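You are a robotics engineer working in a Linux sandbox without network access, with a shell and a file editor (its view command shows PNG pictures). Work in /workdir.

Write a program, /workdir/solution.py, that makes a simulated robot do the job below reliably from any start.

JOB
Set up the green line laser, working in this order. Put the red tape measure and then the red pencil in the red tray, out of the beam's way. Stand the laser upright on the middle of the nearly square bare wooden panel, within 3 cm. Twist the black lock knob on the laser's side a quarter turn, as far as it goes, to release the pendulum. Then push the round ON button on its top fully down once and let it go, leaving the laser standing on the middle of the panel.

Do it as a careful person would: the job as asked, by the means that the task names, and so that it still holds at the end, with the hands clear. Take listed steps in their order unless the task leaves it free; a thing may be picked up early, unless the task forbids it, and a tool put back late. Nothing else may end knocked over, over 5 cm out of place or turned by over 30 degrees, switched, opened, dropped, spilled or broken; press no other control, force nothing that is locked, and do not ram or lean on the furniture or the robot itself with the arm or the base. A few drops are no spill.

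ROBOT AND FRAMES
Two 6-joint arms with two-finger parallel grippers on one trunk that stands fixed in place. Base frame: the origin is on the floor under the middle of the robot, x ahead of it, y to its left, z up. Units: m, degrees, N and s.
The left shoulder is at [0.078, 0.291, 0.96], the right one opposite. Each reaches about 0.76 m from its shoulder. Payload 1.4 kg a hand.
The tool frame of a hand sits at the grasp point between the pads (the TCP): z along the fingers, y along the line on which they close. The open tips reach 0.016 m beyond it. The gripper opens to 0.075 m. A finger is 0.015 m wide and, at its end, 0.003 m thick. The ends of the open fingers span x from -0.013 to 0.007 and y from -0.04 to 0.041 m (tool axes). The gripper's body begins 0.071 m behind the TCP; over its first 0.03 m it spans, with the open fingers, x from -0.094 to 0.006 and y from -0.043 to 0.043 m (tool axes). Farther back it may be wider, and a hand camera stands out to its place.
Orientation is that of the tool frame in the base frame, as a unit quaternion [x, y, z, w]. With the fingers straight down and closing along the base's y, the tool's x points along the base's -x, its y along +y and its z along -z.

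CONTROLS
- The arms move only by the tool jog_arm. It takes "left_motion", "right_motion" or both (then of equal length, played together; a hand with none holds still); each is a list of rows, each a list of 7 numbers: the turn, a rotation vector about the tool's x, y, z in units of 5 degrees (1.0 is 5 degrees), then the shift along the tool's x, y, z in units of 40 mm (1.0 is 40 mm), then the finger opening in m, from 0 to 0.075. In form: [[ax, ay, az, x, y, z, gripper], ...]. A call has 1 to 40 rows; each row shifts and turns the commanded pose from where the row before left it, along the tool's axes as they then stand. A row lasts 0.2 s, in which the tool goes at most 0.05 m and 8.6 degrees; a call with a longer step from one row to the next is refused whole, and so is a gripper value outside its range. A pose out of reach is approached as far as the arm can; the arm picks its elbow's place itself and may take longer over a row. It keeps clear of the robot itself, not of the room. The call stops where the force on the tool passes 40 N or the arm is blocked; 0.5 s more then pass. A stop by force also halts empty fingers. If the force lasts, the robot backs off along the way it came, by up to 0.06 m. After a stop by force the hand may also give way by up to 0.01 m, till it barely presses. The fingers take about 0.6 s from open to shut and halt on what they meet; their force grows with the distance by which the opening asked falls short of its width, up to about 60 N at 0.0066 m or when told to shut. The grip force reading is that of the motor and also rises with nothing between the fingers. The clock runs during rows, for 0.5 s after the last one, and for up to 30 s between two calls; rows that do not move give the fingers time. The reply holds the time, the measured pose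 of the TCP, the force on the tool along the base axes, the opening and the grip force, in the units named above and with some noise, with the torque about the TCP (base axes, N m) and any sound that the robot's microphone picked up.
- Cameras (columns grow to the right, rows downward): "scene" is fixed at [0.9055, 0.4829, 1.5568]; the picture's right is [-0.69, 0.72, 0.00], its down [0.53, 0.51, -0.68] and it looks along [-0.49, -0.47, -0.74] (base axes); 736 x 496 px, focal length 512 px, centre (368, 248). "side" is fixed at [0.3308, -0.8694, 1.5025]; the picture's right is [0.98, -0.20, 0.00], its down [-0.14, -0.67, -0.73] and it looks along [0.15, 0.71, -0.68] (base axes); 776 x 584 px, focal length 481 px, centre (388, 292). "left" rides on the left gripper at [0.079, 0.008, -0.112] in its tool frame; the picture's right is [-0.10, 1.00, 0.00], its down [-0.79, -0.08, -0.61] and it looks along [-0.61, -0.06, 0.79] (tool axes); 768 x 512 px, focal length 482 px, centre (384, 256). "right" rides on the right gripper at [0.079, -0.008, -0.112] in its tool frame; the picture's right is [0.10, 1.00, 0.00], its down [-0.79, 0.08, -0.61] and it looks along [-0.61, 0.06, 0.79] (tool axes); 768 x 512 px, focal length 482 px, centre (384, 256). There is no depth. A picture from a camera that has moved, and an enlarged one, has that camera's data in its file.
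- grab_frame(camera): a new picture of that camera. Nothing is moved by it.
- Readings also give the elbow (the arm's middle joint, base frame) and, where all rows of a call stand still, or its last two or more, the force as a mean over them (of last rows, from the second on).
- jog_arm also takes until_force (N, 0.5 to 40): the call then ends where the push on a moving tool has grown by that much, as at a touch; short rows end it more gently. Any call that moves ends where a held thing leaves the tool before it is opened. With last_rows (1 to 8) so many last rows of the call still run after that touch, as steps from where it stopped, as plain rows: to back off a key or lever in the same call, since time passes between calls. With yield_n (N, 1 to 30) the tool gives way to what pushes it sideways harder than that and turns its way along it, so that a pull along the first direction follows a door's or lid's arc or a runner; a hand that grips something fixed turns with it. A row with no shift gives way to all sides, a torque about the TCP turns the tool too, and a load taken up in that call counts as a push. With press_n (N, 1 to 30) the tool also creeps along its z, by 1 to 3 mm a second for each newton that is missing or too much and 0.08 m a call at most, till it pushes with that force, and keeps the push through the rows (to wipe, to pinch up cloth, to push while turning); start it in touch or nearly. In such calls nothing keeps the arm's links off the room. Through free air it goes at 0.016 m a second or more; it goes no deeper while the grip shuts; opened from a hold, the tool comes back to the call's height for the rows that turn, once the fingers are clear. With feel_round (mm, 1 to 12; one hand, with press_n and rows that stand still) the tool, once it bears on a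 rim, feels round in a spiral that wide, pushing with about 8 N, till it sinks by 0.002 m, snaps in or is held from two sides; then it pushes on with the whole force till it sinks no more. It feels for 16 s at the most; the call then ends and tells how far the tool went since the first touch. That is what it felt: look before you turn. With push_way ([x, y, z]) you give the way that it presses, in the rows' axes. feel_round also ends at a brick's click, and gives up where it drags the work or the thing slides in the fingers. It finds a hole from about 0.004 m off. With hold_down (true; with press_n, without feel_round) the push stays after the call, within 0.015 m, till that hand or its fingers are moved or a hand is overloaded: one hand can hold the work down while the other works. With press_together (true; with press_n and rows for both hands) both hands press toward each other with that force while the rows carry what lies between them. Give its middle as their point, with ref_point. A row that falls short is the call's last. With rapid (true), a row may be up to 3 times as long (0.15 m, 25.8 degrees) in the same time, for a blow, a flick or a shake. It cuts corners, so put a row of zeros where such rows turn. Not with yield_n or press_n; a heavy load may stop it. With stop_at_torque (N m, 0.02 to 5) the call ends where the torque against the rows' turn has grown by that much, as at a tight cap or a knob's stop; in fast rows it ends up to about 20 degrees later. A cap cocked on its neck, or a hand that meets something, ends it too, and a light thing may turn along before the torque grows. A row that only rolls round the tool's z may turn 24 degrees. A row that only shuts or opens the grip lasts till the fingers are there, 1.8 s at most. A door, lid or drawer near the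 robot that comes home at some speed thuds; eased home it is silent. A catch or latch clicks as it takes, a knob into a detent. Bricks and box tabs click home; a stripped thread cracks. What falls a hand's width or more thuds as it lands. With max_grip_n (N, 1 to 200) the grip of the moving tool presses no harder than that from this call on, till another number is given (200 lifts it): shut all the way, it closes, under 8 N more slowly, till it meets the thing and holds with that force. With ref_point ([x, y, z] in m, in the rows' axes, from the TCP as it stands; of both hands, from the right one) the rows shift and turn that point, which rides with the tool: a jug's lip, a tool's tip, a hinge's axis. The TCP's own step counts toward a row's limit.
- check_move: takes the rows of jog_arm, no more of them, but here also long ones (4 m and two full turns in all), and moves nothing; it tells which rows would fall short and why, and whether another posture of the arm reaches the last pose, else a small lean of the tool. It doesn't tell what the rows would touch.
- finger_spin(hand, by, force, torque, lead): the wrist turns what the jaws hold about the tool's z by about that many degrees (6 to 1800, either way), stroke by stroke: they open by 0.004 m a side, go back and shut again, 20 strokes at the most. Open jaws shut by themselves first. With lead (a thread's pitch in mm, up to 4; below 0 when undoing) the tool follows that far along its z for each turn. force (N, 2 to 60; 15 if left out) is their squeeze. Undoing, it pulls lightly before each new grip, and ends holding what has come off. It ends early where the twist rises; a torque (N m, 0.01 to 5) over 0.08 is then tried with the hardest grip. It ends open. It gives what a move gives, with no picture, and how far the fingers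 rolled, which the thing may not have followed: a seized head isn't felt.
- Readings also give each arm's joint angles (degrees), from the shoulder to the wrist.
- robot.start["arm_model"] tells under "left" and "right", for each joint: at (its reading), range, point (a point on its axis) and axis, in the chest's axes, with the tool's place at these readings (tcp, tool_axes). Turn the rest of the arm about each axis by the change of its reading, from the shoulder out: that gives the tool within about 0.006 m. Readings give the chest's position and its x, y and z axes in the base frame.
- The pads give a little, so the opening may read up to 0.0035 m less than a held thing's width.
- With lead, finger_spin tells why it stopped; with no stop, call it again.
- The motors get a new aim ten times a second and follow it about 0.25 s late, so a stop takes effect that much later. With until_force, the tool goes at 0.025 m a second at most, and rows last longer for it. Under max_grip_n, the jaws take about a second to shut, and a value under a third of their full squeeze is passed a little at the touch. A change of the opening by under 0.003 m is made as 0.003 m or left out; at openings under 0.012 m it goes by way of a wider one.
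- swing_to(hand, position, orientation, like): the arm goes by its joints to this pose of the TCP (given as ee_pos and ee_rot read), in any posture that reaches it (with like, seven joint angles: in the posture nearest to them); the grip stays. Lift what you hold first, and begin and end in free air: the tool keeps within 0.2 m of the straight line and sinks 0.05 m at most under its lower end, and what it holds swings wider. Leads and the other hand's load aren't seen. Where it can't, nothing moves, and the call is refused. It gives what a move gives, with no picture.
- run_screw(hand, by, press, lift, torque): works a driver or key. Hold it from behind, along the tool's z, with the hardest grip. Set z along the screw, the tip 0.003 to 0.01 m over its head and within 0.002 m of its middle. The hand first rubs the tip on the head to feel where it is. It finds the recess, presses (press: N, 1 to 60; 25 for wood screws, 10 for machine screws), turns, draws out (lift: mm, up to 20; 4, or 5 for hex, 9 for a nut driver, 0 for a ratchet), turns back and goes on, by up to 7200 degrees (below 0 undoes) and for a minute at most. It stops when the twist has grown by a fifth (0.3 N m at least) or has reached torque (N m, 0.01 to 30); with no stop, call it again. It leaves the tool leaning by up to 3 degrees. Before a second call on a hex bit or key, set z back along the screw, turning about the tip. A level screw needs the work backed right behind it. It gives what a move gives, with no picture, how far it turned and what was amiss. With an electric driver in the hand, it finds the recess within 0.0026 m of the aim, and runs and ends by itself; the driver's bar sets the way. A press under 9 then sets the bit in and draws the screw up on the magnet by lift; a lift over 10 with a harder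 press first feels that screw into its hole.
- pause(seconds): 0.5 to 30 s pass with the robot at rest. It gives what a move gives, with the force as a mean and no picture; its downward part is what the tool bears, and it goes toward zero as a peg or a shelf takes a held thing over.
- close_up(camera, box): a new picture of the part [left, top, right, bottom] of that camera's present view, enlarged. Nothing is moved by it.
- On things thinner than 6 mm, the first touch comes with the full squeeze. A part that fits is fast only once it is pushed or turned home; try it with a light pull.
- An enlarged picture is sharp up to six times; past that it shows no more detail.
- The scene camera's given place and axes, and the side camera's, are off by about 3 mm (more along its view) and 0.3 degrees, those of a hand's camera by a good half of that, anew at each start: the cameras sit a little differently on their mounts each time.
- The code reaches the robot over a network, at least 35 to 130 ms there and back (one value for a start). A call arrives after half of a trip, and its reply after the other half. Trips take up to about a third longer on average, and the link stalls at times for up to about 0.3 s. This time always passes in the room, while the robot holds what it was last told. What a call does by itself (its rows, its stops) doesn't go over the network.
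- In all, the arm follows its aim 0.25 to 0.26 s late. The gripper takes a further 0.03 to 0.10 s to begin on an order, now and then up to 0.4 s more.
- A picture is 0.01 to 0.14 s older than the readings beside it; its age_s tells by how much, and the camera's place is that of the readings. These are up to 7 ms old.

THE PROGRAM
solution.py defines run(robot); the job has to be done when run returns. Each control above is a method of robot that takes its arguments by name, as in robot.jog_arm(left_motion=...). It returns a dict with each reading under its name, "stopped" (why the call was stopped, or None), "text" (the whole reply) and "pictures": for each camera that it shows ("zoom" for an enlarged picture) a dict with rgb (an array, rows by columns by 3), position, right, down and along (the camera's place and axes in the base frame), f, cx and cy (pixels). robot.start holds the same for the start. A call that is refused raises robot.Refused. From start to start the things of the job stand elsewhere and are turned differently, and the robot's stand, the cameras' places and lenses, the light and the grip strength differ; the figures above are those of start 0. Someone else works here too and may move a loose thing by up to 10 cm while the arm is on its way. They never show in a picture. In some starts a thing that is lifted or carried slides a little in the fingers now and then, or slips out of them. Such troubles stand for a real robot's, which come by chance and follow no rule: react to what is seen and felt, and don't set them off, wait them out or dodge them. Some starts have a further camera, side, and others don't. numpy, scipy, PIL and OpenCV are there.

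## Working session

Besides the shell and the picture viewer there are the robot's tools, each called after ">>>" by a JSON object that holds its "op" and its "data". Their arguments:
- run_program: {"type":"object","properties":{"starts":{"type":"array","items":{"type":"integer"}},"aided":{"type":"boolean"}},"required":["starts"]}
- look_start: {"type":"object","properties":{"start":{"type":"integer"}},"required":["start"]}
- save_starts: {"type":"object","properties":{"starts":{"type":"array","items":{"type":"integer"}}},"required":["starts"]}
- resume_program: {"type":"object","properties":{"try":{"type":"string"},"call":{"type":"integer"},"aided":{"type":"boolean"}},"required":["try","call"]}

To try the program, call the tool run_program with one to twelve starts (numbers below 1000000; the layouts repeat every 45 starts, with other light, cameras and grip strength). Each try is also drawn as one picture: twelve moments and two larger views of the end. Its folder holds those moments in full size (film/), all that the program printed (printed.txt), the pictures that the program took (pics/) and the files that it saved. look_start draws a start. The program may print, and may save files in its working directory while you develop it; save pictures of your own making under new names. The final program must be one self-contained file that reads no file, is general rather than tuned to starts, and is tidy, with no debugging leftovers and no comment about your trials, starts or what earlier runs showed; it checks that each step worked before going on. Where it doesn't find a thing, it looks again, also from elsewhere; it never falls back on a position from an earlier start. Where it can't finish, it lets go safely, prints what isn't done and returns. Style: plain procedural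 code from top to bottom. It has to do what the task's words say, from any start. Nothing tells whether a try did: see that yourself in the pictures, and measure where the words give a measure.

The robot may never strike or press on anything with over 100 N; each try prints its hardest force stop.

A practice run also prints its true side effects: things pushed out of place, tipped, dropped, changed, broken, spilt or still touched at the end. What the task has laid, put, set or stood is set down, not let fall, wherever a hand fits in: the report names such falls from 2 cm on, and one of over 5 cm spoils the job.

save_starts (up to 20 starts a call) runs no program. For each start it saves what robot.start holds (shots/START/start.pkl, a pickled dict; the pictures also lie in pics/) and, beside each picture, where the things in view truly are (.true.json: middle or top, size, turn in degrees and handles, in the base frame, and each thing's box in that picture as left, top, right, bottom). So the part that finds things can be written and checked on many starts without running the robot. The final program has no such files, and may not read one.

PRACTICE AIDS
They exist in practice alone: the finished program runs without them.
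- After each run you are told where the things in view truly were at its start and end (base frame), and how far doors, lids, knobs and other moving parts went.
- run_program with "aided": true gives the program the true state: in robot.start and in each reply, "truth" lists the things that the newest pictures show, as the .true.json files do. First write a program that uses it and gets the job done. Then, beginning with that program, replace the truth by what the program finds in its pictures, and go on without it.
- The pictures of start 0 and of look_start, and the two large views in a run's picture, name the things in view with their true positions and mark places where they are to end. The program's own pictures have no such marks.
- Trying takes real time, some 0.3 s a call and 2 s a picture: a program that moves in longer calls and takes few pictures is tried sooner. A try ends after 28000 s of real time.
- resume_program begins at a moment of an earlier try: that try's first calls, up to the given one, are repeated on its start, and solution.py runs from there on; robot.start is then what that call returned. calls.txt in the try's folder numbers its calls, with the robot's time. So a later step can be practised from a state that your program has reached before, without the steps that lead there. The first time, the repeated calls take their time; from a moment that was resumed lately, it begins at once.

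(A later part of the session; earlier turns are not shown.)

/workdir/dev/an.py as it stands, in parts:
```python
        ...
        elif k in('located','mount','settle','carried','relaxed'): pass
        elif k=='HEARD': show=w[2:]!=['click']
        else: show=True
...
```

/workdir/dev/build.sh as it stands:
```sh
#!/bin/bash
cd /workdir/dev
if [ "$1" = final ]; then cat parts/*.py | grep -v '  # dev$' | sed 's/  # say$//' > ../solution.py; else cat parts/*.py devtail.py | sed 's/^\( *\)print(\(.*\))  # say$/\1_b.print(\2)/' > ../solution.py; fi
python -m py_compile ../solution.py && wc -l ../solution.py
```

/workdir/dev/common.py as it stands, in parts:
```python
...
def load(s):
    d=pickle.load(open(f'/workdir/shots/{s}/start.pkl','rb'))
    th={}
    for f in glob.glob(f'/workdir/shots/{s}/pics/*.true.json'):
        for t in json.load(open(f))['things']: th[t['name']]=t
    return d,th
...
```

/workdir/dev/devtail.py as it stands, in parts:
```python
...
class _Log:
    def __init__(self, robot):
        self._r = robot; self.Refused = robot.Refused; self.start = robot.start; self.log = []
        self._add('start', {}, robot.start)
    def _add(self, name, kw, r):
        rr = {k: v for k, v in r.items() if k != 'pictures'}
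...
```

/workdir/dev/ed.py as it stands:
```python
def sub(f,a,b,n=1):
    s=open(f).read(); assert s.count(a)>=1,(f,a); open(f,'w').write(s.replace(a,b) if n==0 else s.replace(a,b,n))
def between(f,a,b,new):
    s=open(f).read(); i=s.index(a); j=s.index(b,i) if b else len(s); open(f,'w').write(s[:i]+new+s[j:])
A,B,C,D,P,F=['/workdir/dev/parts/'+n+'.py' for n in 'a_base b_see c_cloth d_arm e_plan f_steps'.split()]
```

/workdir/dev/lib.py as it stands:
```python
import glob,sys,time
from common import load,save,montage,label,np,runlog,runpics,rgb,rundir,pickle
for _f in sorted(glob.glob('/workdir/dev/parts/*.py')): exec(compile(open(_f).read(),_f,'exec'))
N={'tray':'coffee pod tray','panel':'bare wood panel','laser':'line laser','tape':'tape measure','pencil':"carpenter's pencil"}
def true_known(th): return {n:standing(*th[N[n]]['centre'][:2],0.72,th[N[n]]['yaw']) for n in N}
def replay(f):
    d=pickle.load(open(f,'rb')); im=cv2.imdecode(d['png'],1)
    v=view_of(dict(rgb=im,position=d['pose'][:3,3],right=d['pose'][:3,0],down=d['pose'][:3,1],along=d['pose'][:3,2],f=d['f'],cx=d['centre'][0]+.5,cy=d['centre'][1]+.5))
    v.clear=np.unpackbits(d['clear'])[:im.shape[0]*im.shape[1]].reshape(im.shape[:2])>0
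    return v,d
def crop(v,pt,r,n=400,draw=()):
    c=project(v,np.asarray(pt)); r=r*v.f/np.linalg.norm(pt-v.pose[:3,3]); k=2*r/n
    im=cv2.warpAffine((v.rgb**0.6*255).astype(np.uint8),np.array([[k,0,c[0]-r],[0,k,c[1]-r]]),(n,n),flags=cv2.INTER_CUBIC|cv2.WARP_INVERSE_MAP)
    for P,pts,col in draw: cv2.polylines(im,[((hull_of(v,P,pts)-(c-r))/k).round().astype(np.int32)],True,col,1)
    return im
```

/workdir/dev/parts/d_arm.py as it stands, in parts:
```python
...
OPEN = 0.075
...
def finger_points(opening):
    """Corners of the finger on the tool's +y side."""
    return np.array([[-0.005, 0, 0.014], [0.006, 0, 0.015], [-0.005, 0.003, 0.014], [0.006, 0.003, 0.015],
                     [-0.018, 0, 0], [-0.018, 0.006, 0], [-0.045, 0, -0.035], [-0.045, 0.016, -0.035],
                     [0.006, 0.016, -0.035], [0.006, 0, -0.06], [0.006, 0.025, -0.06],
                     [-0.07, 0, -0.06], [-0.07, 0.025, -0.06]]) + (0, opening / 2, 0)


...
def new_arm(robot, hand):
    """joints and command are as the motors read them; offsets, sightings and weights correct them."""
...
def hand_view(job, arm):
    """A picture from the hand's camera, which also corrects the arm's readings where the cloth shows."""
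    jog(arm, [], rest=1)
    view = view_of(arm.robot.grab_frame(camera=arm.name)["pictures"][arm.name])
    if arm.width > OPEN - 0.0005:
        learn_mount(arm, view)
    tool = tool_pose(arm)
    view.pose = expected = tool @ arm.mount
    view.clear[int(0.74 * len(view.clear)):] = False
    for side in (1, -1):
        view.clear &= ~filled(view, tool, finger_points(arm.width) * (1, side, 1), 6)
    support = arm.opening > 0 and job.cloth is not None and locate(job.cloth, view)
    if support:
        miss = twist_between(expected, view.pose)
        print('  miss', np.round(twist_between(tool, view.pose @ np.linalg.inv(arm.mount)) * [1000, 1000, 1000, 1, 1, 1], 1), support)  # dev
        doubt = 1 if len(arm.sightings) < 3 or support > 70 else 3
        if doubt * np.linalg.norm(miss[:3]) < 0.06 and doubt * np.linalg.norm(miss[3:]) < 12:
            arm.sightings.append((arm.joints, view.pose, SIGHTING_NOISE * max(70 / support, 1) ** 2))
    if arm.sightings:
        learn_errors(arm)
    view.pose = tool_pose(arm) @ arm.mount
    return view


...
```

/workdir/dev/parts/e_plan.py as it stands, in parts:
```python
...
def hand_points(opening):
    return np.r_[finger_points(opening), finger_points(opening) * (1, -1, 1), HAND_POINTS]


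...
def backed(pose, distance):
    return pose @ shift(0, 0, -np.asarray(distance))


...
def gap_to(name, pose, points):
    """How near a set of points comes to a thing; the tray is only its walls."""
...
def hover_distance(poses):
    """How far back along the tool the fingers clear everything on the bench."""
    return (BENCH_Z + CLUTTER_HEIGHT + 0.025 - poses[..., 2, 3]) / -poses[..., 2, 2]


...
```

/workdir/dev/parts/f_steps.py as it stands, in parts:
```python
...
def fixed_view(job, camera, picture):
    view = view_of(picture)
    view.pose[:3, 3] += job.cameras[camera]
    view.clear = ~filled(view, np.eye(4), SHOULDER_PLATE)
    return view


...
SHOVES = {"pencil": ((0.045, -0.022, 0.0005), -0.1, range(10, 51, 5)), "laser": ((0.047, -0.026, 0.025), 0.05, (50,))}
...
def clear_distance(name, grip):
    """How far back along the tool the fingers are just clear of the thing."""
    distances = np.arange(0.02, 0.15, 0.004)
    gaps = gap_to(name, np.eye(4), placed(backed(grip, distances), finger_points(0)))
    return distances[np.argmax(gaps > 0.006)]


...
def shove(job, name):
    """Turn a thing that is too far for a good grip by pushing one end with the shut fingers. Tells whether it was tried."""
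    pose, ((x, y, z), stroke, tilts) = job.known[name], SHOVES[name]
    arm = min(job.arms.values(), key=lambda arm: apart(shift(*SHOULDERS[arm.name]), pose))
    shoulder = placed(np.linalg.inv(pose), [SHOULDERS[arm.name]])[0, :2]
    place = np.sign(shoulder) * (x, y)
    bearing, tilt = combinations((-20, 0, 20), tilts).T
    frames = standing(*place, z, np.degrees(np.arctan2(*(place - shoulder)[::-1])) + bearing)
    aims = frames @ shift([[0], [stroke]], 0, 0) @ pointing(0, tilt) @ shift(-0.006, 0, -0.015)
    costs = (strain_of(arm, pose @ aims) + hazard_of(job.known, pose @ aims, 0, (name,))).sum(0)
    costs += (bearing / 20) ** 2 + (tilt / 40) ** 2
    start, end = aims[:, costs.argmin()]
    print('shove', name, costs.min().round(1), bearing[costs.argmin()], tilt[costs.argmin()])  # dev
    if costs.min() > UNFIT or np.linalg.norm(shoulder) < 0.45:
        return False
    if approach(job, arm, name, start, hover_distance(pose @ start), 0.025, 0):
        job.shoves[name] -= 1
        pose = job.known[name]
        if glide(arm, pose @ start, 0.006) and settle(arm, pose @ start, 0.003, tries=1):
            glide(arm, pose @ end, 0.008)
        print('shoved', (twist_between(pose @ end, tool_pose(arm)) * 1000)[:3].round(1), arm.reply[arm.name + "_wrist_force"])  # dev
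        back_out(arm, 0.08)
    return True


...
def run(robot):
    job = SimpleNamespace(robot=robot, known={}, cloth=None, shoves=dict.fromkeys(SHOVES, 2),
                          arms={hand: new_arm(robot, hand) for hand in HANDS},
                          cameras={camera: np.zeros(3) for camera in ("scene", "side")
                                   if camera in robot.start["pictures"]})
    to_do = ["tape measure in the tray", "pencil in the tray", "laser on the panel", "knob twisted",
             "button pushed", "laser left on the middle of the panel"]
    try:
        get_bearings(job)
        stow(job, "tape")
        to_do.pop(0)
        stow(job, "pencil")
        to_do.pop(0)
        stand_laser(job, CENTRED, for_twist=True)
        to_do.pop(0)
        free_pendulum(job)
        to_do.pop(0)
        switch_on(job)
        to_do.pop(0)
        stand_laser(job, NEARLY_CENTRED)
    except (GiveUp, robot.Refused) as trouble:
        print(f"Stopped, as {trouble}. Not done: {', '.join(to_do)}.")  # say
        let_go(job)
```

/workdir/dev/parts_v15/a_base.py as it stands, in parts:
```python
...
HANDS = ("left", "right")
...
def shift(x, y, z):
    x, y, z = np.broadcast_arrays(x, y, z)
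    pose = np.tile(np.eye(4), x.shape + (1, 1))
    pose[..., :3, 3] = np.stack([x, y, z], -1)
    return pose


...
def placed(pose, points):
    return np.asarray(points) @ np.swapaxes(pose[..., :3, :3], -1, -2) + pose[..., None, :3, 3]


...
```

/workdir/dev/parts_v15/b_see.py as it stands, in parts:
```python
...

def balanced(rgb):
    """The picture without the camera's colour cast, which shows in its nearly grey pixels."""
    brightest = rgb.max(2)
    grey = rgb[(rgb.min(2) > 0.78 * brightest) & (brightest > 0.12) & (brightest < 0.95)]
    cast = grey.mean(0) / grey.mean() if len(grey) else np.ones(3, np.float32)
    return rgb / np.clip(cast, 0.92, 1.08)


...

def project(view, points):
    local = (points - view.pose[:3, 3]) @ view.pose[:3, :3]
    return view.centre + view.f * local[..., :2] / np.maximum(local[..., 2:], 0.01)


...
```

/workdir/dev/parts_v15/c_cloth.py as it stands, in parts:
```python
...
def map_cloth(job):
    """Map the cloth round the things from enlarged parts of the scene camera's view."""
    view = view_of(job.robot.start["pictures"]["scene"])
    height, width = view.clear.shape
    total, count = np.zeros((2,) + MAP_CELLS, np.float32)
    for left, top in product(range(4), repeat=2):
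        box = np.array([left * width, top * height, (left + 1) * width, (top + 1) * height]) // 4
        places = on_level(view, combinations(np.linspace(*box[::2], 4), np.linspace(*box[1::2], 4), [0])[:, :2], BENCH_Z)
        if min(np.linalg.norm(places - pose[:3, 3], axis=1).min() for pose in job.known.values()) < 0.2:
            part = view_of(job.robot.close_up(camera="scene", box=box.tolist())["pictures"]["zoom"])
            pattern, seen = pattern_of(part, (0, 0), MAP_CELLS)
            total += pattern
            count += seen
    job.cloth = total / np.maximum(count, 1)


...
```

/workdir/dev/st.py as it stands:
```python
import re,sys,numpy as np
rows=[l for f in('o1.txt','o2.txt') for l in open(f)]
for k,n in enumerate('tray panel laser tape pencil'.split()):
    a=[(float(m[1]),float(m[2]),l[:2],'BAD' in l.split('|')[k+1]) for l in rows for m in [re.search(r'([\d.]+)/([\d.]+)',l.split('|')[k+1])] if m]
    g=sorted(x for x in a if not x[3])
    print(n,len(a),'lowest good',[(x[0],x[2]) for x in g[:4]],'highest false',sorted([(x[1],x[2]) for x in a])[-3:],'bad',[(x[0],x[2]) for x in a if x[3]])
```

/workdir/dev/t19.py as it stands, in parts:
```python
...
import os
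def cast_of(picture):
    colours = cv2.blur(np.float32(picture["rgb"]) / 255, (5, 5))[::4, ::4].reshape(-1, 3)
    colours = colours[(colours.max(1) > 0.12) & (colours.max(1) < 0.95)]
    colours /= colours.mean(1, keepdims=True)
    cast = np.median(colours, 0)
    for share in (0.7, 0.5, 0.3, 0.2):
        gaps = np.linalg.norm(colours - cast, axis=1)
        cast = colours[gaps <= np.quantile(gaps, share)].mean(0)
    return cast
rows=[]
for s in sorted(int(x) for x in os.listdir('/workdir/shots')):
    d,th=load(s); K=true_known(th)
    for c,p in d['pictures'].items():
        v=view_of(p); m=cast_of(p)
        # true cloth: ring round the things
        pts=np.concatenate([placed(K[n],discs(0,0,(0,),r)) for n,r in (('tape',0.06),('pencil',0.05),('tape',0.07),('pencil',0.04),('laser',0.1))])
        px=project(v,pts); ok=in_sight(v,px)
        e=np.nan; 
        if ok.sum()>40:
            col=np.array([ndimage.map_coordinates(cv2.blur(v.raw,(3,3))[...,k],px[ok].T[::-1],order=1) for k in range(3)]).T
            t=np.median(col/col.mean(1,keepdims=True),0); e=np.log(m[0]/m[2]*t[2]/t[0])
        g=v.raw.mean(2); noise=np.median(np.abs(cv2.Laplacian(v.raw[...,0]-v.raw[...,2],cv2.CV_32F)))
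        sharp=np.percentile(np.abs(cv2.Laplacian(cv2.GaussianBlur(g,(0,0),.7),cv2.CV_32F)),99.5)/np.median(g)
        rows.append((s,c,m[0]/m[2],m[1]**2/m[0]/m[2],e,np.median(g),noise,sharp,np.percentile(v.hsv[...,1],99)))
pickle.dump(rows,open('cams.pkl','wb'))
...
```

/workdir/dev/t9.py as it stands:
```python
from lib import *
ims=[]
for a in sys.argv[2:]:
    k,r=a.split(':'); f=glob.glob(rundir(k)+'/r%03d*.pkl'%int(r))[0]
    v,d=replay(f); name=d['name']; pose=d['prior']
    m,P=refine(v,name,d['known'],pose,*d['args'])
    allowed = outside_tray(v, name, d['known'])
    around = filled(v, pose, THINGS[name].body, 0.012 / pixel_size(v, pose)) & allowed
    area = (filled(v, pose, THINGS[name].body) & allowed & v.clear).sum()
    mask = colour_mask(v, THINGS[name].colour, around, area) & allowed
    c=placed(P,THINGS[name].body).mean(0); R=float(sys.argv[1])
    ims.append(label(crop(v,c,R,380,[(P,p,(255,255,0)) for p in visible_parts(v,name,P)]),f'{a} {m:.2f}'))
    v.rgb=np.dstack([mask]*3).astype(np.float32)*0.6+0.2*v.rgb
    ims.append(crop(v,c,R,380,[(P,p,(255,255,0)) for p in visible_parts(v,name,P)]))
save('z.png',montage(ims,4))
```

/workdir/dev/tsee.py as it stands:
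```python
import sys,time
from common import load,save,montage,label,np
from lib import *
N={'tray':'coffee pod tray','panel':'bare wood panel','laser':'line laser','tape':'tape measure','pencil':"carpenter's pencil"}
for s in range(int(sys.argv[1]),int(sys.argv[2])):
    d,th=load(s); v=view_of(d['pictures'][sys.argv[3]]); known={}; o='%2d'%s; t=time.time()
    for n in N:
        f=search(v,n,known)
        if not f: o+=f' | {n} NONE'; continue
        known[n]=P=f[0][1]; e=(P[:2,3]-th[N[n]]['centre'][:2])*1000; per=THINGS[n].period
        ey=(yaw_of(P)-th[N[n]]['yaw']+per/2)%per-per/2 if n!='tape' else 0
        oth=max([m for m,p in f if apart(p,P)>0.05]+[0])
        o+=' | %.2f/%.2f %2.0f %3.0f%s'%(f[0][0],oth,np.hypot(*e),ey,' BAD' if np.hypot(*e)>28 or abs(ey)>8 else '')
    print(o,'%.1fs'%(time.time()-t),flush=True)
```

```bash
cd /workdir/dev; cat > e3.py <<'EOF'
from ed import *
between(B,'def balanced','def project','''def cast_of(picture):
    """The camera's colour cast: the commonest tint in a picture that is mostly grey cloth."""
    colours = cv2.blur(np.asarray(picture["rgb"], np.float32) / 255, (5, 5))[::4, ::4].reshape(-1, 3)
    colours = colours[(colours.max(1) > 0.12) & (colours.max(1) < 0.95)]
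    tints = colours / colours.mean(1, keepdims=True)
    cast = np.median(tints, 0)
    for share in (0.7, 0.5, 0.3, 0.2):
        gaps = np.linalg.norm(tints - cast, axis=1)
        cast = tints[gaps <= np.quantile(gaps, share)].mean(0)
    return cast


def view_of(picture, cast=1):
    pose = shift(*picture["position"])
    axes = np.array([picture["right"], picture["down"], picture["along"]]).T
    pose[:3, :3] = Rotation.from_matrix(axes).as_matrix()
    rgb = cv2.GaussianBlur(np.asarray(picture["rgb"], np.float32) / 255 / cast, (0, 0), 0.7)
    view = SimpleNamespace(rgb=rgb, hsv=cv2.cvtColor(rgb, cv2.COLOR_RGB2HSV), pose=pose, f=picture["f"],
                           centre=np.array([picture["cx"], picture["cy"]]) - 0.5, clear=np.ones(rgb.shape[:2], bool))
    view.raw = np.asarray(picture["rgb"], np.float32) / 255  # dev
    return view


''')
sub(C,'''            part = view_of(job.robot.close_up(camera="scene", box=box.tolist())["pictures"]["zoom"])
''','''            picture = job.robot.close_up(camera="scene", box=box.tolist())["pictures"]["zoom"]
            part = view_of(picture, job.casts["scene"])
''')
sub(D,'["pictures"][arm.name])','["pictures"][arm.name], job.casts[arm.name])')
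sub(F,'''    view = view_of(picture)
    view.pose[:3, 3] += job''','''    view = view_of(picture, job.casts[camera])
    view.pose[:3, 3] += job''')
between(F,'    job = SimpleNamespace(robot','    to_do =','''    pictures = robot.start["pictures"]
    job = SimpleNamespace(robot=robot, known={}, cloth=None, shoves=dict.fromkeys(SHOVES, 2),
                          arms={hand: new_arm(robot, hand) for hand in HANDS},
                          casts={camera: cast_of(picture) for camera, picture in pictures.items()},
                          cameras={camera: np.zeros(3) for camera in ("scene", "side") if camera in pictures})
''')
EOF
python e3.py; python - <<'EOF'
s=open('lib.py').read()
s=s.replace("def replay(f):","""import functools,os
@functools.lru_cache(None)
def runinfo(dr):
    L=pickle.load(open(dr+'/log.pkl','rb'))
    return L,{c:cast_of(dict(rgb=cv2.imread(dr+'/pics/000_%s.png'%c)[...,::-1])) for c in L[0][2]['pictures']}
def cast_for(f,d):
    L,casts=runinfo(os.path.dirname(f))
    for c in ('scene','side'):
        if c in casts and np.linalg.norm(d['pose'][:3,3]-L[0][2]['pictures'][c]['position'])<0.04: return casts[c]
    i=int(os.path.basename(f)[1:4])
    while L[i][0]!='grab_frame' or L[i][1]['camera'] not in HANDS: i-=1
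    return casts[L[i][1]['camera']]
def replay(f):""").replace("cy=d['centre'][1]+.5))","cy=d['centre'][1]+.5),cast_for(f,d))")
open('lib.py','w').write(s)
s=open('tsee.py').read().replace("v=view_of(d['pictures'][sys.argv[3]])","p=d['pictures'][sys.argv[3]]; v=view_of(p,cast_of(p))").replace("'%2d'%s","'%3d'%s")
open('tsee.py','w').write(s)
s=open('st.py').read().replace("l[:2]","l[:3]"); open('st.py','w').write(s)
EOF
cat rp2.py; python t9.py 0.09 16_155:115 16_155:118 16_155:143 16_155:170 16_137:106 16_155:173
```

```text
from lib import *
rows=[]
for f in sorted(sum([glob.glob('/workdir/runs/%03d_*/r*.pkl'%int(k)) if k.isdigit() else glob.glob(rundir(k)+'/r*.pkl') for k in sys.argv[2:]],[])):
    v,d=replay(f); name=d['name']
    if name not in sys.argv[1].split(','): continue
    m,P=refine(v,name,d['known'],d['prior'],*d['args'])
    t=twist_between(d['out'][1],P)*[1000,1000,1000,1,1,1]
    rows.append((name,m-d['out'][0],np.linalg.norm(t[:3])))
    if max(m,d['out'][0])>0.25 and (m<d['out'][0]-0.05 or np.linalg.norm(t[:3])>1.5 or np.abs(t[3:]).max()>(3 if name=='tape' else 1) or m<0.5 and v.f<600):
        print(f[14:],name,'f%d %.2f -> %.2f'%(v.f,d['out'][0],m),t.round(1)[[0,1,2,5]],'from prior',(twist_between(d['prior'],P)*1000)[:2].round(0),flush=True)
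for n in sys.argv[1].split(','):
    a=np.array([r[1:] for r in rows if r[0]==n]); print(n,len(a),a.mean(0).round(3))
```

View /workdir/dev/z.png

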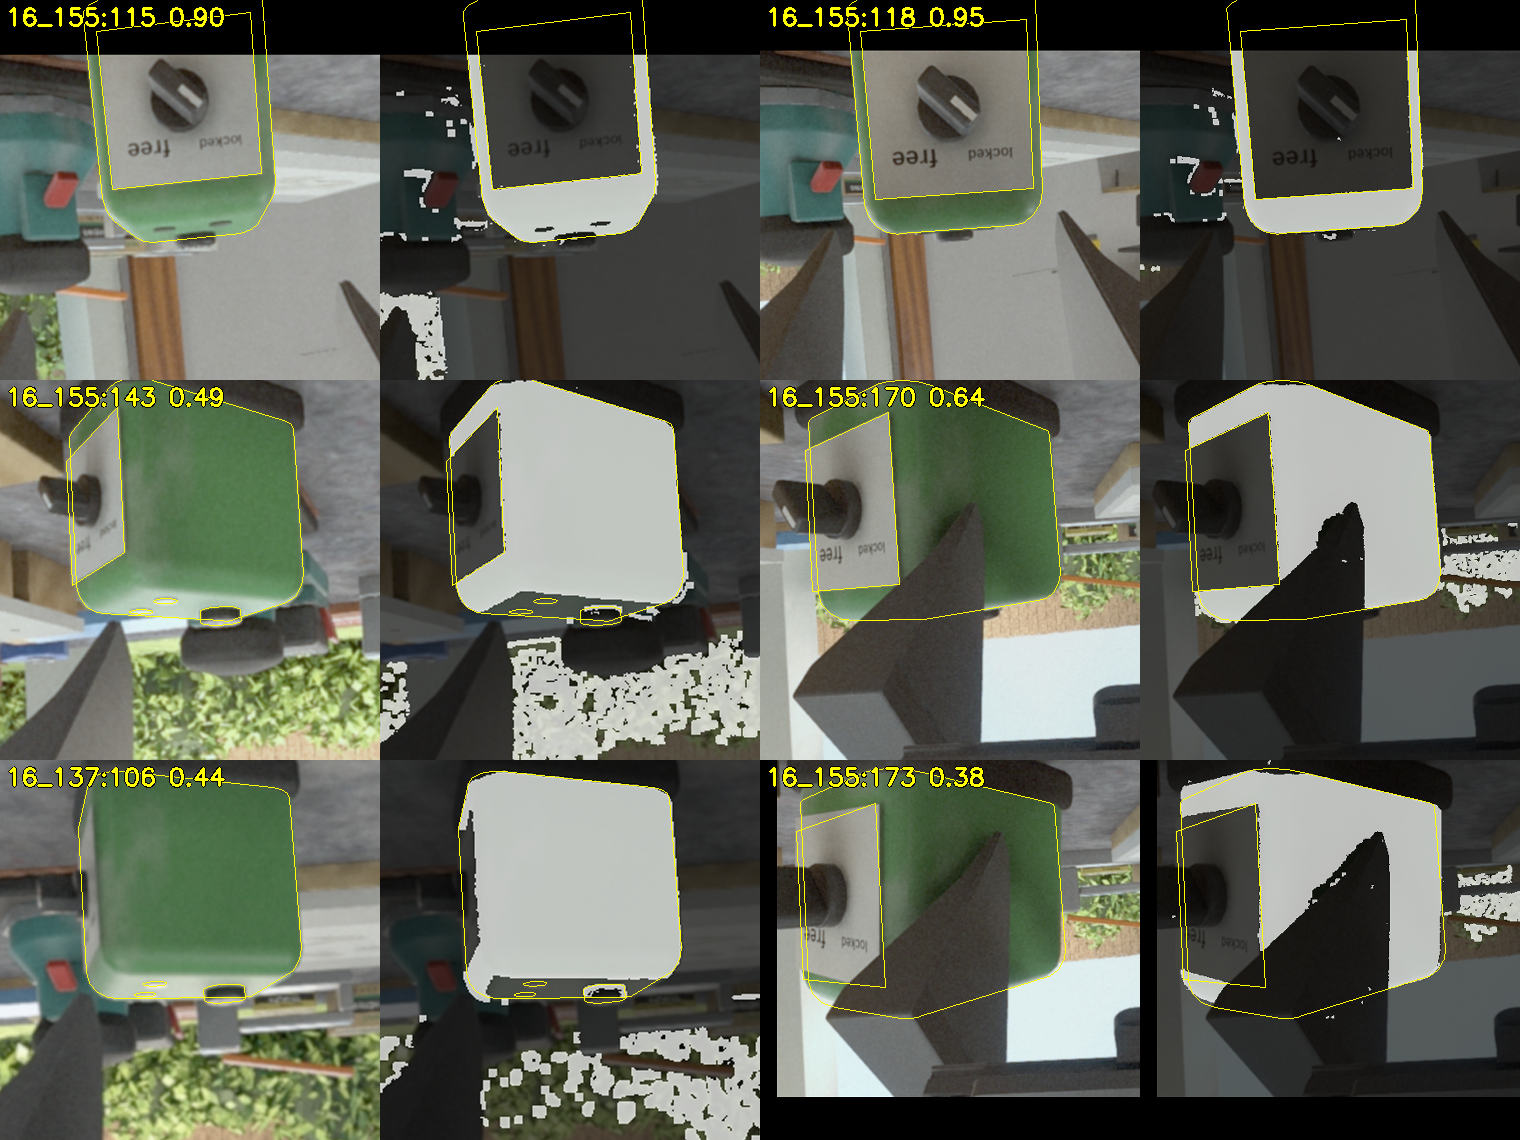

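```bash
cd /workdir/dev; cat > e4.py <<'EOF'
from ed import *
sub(F,'''    gaps = gap_to(name, np.eye(4), placed(backed(grip, distances), finger_points(0)))
''','''    gaps = gap_to(name, np.eye(4), placed(backed(grip, distances), np.r_[hand_points(0), hand_points(OPEN)]))
''')
sub(F,'hover_distance(pose @ start), 0.025, 0)','hover_distance(pose @ start), clear_distance(name, start) + 0.01, 0)')
EOF
python e4.py; export OMP_NUM_THREADS=1; (python rp2.py laser 14 15 16 > o3.txt & python rp2.py tape,pencil,tray,panel 15 16 > o4.txt; wait); cut -c1-150 o3.txt | tail -60; cut -c1-150 o4.txt | grep -v 'tape' | tail -30; tail -4 o4.txt
```

```text
014_start110/r096_20.pkl laser f481 0.97 -> 0.91 [-0.   0.1  0.   0.2] from prior [0. 1.]
014_start110/r099_21.pkl laser f481 0.99 -> 0.93 [-0.5  0.2 -0.   0.9] from prior [-1.  0.]
014_start110/r106_22.pkl laser f481 0.88 -> 0.87 [-0.2 -1.1 -1.6 -1.3] from prior [2. 1.]
014_start110/r110_23.pkl laser f481 0.89 -> 0.89 [-0.4 -0.4 -1.  -0.3] from prior [-0. -1.]
014_start110/r124_27.pkl laser f481 0.81 -> 0.84 [-0.3 -0.7  0.2 -1. ] from prior [ 1. -3.]
014_start110/r138_29.pkl laser f481 0.84 -> 0.76 [ 0.6 -0.7  0.1 -1.1] from prior [ 1. -0.]
014_start95/r135_30.pkl laser f481 0.62 -> 0.80 [ 0.3  0.5  9.2 -1.2] from prior [0. 1.]
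014_start98/r111_23.pkl laser f481 0.64 -> 0.56 [-0.1 -0.   0.  -0.2] from prior [-0.  1.]
015_start117/r016_12.pkl laser f761 0.86 -> 0.80 [ 0.  -0.   0.1  0.1] from prior [-1.  2.]
015_start135/r014_10.pkl laser f614 0.90 -> 0.84 [-0.1  0.1 -0.  -0.3] from prior [-2.  2.]
015_start135/r112_34.pkl laser f481 0.91 -> 0.81 [ 4.6 -1.7  1.8  0.8] from prior [ 0. -1.]
015_start135/r204_56.pkl laser f481 0.67 -> 0.71 [-2.6  2.9  3.6  0.3] from prior [-1. -1.]
015_start136/r120_37.pkl laser f481 0.80 -> 0.75 [ 0.   0.1  0.  -0. ] from prior [0. 0.]
015_start136/r151_45.pkl laser f2753 0.86 -> 0.86 [ 0.6 -1.5  1.2 -0.1] from prior [-0. -0.]
015_start137/r158_50.pkl laser f481 0.77 -> 0.55 [ 0.2 -0.7  2.3  1. ] from prior [-14.   5.]
015_start137/r192_60.pkl laser f481 0.33 -> 0.56 [ 0.7 -0.7  4.6 -0. ] from prior [13. -2.]
015_start146/r129_40.pkl laser f481 0.33 -> 0.62 [ 1.6  4.9 -0.1  6.4] from prior [-2. -1.]
015_start146/r135_43.pkl laser f481 0.41 -> 0.69 [ 1.   3.2 -0.1  4.3] from prior [-2. -1.]
015_start146/r138_44.pkl laser f481 0.42 -> 0.66 [ 1.5  2.9 -0.1  4.4] from prior [1. 3.]
015_start146/r152_49.pkl laser f481 0.32 -> 0.64 [1.3 8.3 0.7 9.1] from prior [ 1. -1.]
015_start146/r163_53.pkl laser f481 0.61 -> 0.89 [-0.1 -1.   0.  -1.7] from prior [1. 0.]
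015_start146/r166_54.pkl laser f481 0.61 -> 0.91 [ 0.5 -1.3  0.1 -1.4] from prior [-0. -1.]
015_start146/r177_55.pkl laser f481 0.66 -> 0.91 [ 0.3 -1.2  0.  -1.5] from prior [ 0. -3.]
015_start99/r109_34.pkl laser f481 0.91 -> 0.93 [-3.6 -1.  -2.5  2.4] from prior [-0.  1.]
015_start99/r137_42.pkl laser f2114 0.79 -> 0.06 [ 24.1 -17.5  -1.4   3.4] from prior [-4.  1.]
015_start99/r151_46.pkl laser f481 0.93 -> 0.80 [ 2.2 -0.3  1.3 -1.9] from prior [0. 0.]
016_start117/r115_36.pkl laser f481 0.47 -> 0.47 [-0.1 -0.2  0.   0. ] from prior [2. 3.]
016_start117/r123_38.pkl laser f481 0.49 -> 0.49 [-0.  -0.  -0.1  0. ] from prior [2. 1.]
016_start117/r156_46.pkl laser f2384 0.81 -> 0.71 [ 1.1  1.4 -1.1 -0.4] from prior [-4. -4.]
016_start137/r106_32.pkl laser f481 0.43 -> 0.44 [ 0.5 -0.5 -0.4 -0.6] from prior [-1.  2.]
016_start137/r177_48.pkl laser f481 0.91 -> 0.92 [ 0.7 -1.4  0.  -2.2] from prior [0. 0.]
016_start149/r211_62.pkl laser f481 0.87 -> 0.64 [ 2.1 -4.3 -4.   0.2] from prior [ 2. -3.]
016_start149/r225_64.pkl laser f481 0.78 -> 0.72 [-0.   0.   0.1 -0.1] from prior [ 0. -0.]
016_start155/r115_36.pkl laser f481 0.61 -> 0.90 [-10.8  -8.2   2.   -2. ] from prior [-3.  0.]
016_start155/r118_37.pkl laser f481 0.19 -> 0.95 [-20.6 -19.5  -0.1  -7.3] from prior [-10.  -8.]
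016_start155/r126_40.pkl laser f481 0.60 -> 0.89 [-12.4  -9.    2.3  -2.2] from prior [-3.  0.]
016_start155/r129_41.pkl laser f481 0.22 -> 0.95 [-22.6 -17.   -0.1  -0. ] from prior [-11.  -9.]
016_start155/r137_44.pkl laser f481 0.29 -> 0.81 [-14.2  -7.9   2.8  -5.3] from prior [-3.  0.]
016_start155/r143_47.pkl laser f481 0.40 -> 0.49 [-0.8  0.1  0.2  1. ] from prior [-2.  1.]
016_start155/r149_50.pkl laser f481 0.34 -> 0.48 [-1.3  0.2  0.3  0.5] from prior [-2.  0.]
016_start155/r155_53.pkl laser f481 0.34 -> 0.48 [-1.9  0.5  0.7  0.6] from prior [-4.  1.]
016_start155/r161_56.pkl laser f481 0.33 -> 0.40 [-4.1  5.4  3.1  5.2] from prior [-4.  3.]
016_start155/r173_61.pkl laser f481 0.31 -> 0.38 [-16.   -0.    3.9  -5.9] from prior [ 11. -10.]
016_start166/r120_37.pkl laser f481 0.43 -> 0.43 [-0.1  0.1  0.  -0.2] from prior [ 0. -6.]
016_start166/r183_51.pkl laser f481 0.94 -> 0.93 [ 0.2 -1.1 -0.  -1.3] from prior [-1.  0.]
016_start172/r117_37.pkl laser f481 0.87 -> 0.92 [-0.2 -0.8  0.3 -1.3] from prior [0. 2.]
laser 428 [0.024 0.834]
015_start136/r016_08.pkl tray f590 0.95 -> 0.95 [ 1.7  2.6  2.  -0.1] from prior [-1.  5.]
015_start136/r016_09.pkl panel f546 0.99 -> 0.98 [ 1.1 -3.8  3.   0. ] from prior [-5. -9.]
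015_start136/r016_10.pkl panel f590 0.93 -> 0.92 [2.5 2.3 3.1 0.1] from prior [-1. -1.]
015_start136/r150_44.pkl panel f2315 0.70 -> 0.73 [ 0.3 -1.1  1.   0.1] from prior [-1.  2.]
015_start145/r014_06.pkl tray f452 1.00 -> 1.00 [0.2 1.6 1.1 0. ] from prior [ 0. -4.]
015_start145/r014_07.pkl tray f504 0.87 -> 0.87 [ 0.2 -1.3  2.9  0. ] from prior [-1.  7.]
015_start145/r014_08.pkl panel f452 0.98 -> 0.99 [ 0.3  1.   1.4 -0.1] from prior [-0. -1.]
015_start145/r014_09.pkl panel f504 1.00 -> 1.00 [ 0.4 -6.6  5.  -0. ] from prior [-4.  0.]
015_start146/r016_07.pkl tray f409 1.00 -> 1.00 [0.1 1.2 1.1 0. ] from prior [ 0. -3.]
015_start146/r114_36.pkl panel f1845 0.81 -> 0.81 [0.3 0.7 1.4 0. ] from prior [2. 5.]
015_start146/r125_38.pkl panel f1845 0.92 -> 0.92 [0.  0.7 1.5 0. ] from prior [1. 4.]
015_start146/r131_41.pkl panel f1845 0.91 -> 0.91 [ 0.9  0.7  1.6 -0. ] from prior [1. 3.]
015_start146/r156_50.pkl panel f1845 0.92 -> 0.92 [0.5 0.6 1.4 0. ] from prior [1. 3.]
015_start146/r179_56.pkl panel f1837 0.91 -> 0.91 [0.5 0.8 1.6 0. ] from prior [2. 3.]
015_start96/r014_06.pkl pencil f3434 0.95 -> 0.95 [-0.3  2.   0.  -0.4] from prior [ 0. -2.]
015_start96/r016_07.pkl tray f681 1.00 -> 1.00 [0.6 1.  1.1 0.1] from prior [-1. -2.]
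015_start96/r016_08.pkl tray f502 1.00 -> 1.00 [ 0.1 -1.5 -0.8  0. ] from prior [8. 5.]
015_start96/r016_09.pkl panel f681 0.98 -> 0.98 [ 0.5  0.7  1.5 -0.1] from prior [-0. -2.]
015_start96/r016_10.pkl panel f502 0.80 -> 0.80 [-0.2  1.2  0.8  0.1] from prior [7. 1.]
015_start99/r249_70.pkl panel f1688 0.91 -> 0.91 [ 0.5  0.7  1.3 -0. ] from prior [1. 1.]
016_start117/r006_02.pkl panel f2368 0.87 -> 0.88 [-1.  -0.8  1.2 -0. ] from prior [0. 1.]
016_start117/r131_39.pkl panel f2384 0.60 -> 0.60 [-1.7 -1.3  1.9 -0. ] from prior [3. 3.]
016_start117/r155_45.pkl panel f2384 0.60 -> 0.66 [-10.7  -7.3  12.2   0.6] from prior [-8. -4.]
016_start117/r177_51.pkl panel f2384 0.59 -> 0.66 [-11.2  -7.9  12.8   0.5] from prior [-9. -5.]
016_start137/r016_08.pkl tray f802 0.83 -> 0.84 [ 1.1  1.   1.6 -0.1] from prior [3. 2.]
016_start149/r014_08.pkl panel f555 0.99 -> 0.99 [ 0.8 -1.2  1.4 -0. ] from prior [ 1. -0.]
016_start166/r016_09.pkl panel f672 0.81 -> 0.83 [ 0.1  1.3  1.  -0. ] from prior [-3.  2.]
pencil 115 [0.001 0.211]
tray 109 [-0.     0.612]
panel 129 [0.003 1.143]
tape 124 [0.001 0.545]
pencil 115 [0.001 0.211]
tray 109 [-0.     0.612]
panel 129 [0.003 1.143]
```

```bash
cd /workdir/dev; python t9.py 0.085 16_149:211 15_135:112 15_99:109 15_146:152 15_137:158 15_146:129
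```

```text
(no output)
```

View /workdir/dev/z.png

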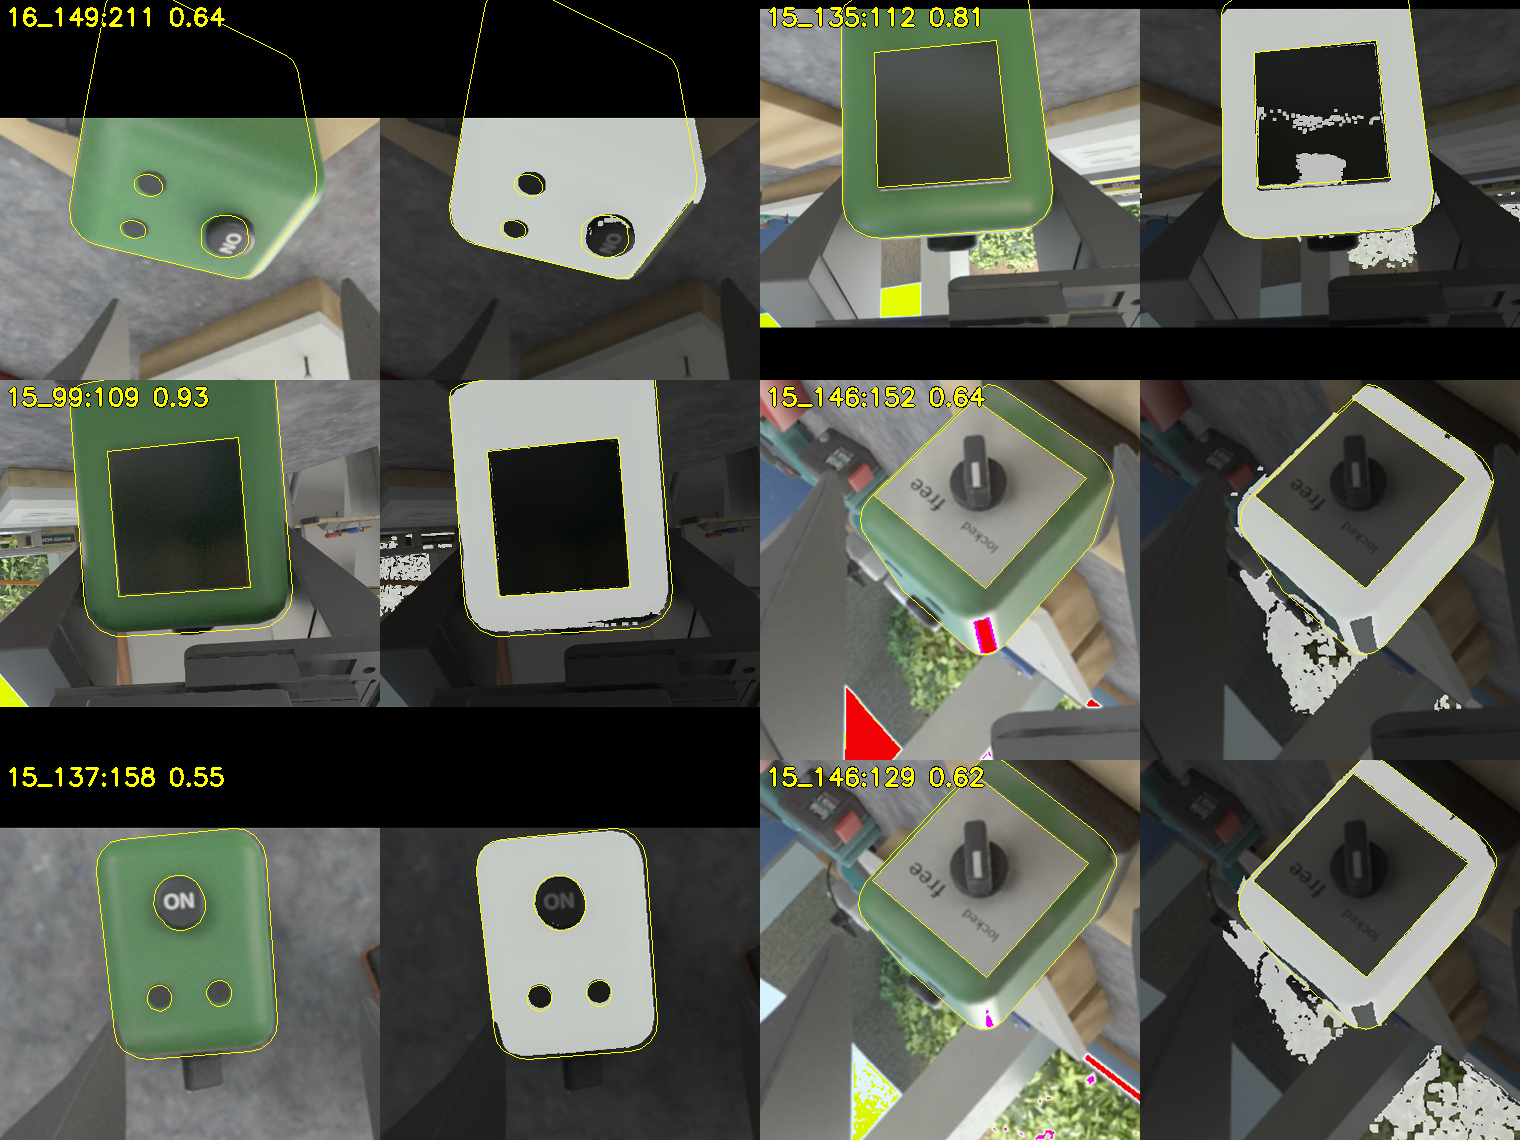

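```bash
cd /workdir/dev; ./build.sh; export OMP_NUM_THREADS=1; (python tsee.py 200 300 scene > o1.txt & python tsee.py 200 300 side > o2.txt; wait); python st.py; grep -h 'NONE\|BAD' o1.txt; echo; grep -h 'NONE\|BAD' o2.txt
```

```text
1499 ../solution.py
tray 200 lowest good [(0.62, '244'), (0.67, '265'), (0.68, '289'), (0.7, '283')] highest false [(0.0, '298'), (0.0, '299'), (0.0, '299')] bad []
panel 200 lowest good [(0.48, '221'), (0.53, '252'), (0.53, '274'), (0.69, '207')] highest false [(0.45, '241'), (0.46, '231'), (0.52, '257')] bad [(0.41, '293')]
laser 200 lowest good [(0.64, '222'), (0.66, '297'), (0.67, '252'), (0.68, '234')] highest false [(0.0, '298'), (0.0, '299'), (0.0, '299')] bad []
tape 200 lowest good [(0.82, '241'), (1.0, '295'), (1.0, '200'), (1.0, '200')] highest false [(0.59, '223'), (0.59, '256'), (0.61, '288')] bad []
pencil 200 lowest good [(0.39, '286'), (0.66, '222'), (0.66, '241'), (0.83, '294')] highest false [(0.28, '287'), (0.36, '221'), (0.47, '235')] bad [(0.71, '252')]

252 | 1.00/0.00  5   0 | 0.53/0.00  9   0 | 0.67/0.00  4  -0 | 1.00/0.35  5   0 | 0.71/0.22 55   1 BAD 1.7s
293 | 1.00/0.00  1  -1 | 0.41/0.00 1059  -8 BAD | 0.84/0.00  4   1 | 1.00/0.02  3   0 | 0.98/0.02  9  -1 1.2s
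```

```bash
cd /workdir/dev; python - <<'EOF'
s=open('devtail.py').read()
s=s.replace("""self.start = robot.start; self.log = []
""","""self.start = robot.start; self.log = []
        if round(robot.start['left_ee_pos'][0] * 1e4) % 2: self.start = dict(robot.start, pictures={c: p for c, p in robot.start['pictures'].items() if c != 'side'})
""")
open('devtail.py','w').write(s)
s=open('an.py').read()
s=s.replace("elif k=='HEARD'","elif k=='align': brief.append('side')\n        elif k=='HEARD'")
open('an.py','w').write(s)
EOF
./build.sh
```

```text
1500 ../solution.py
```

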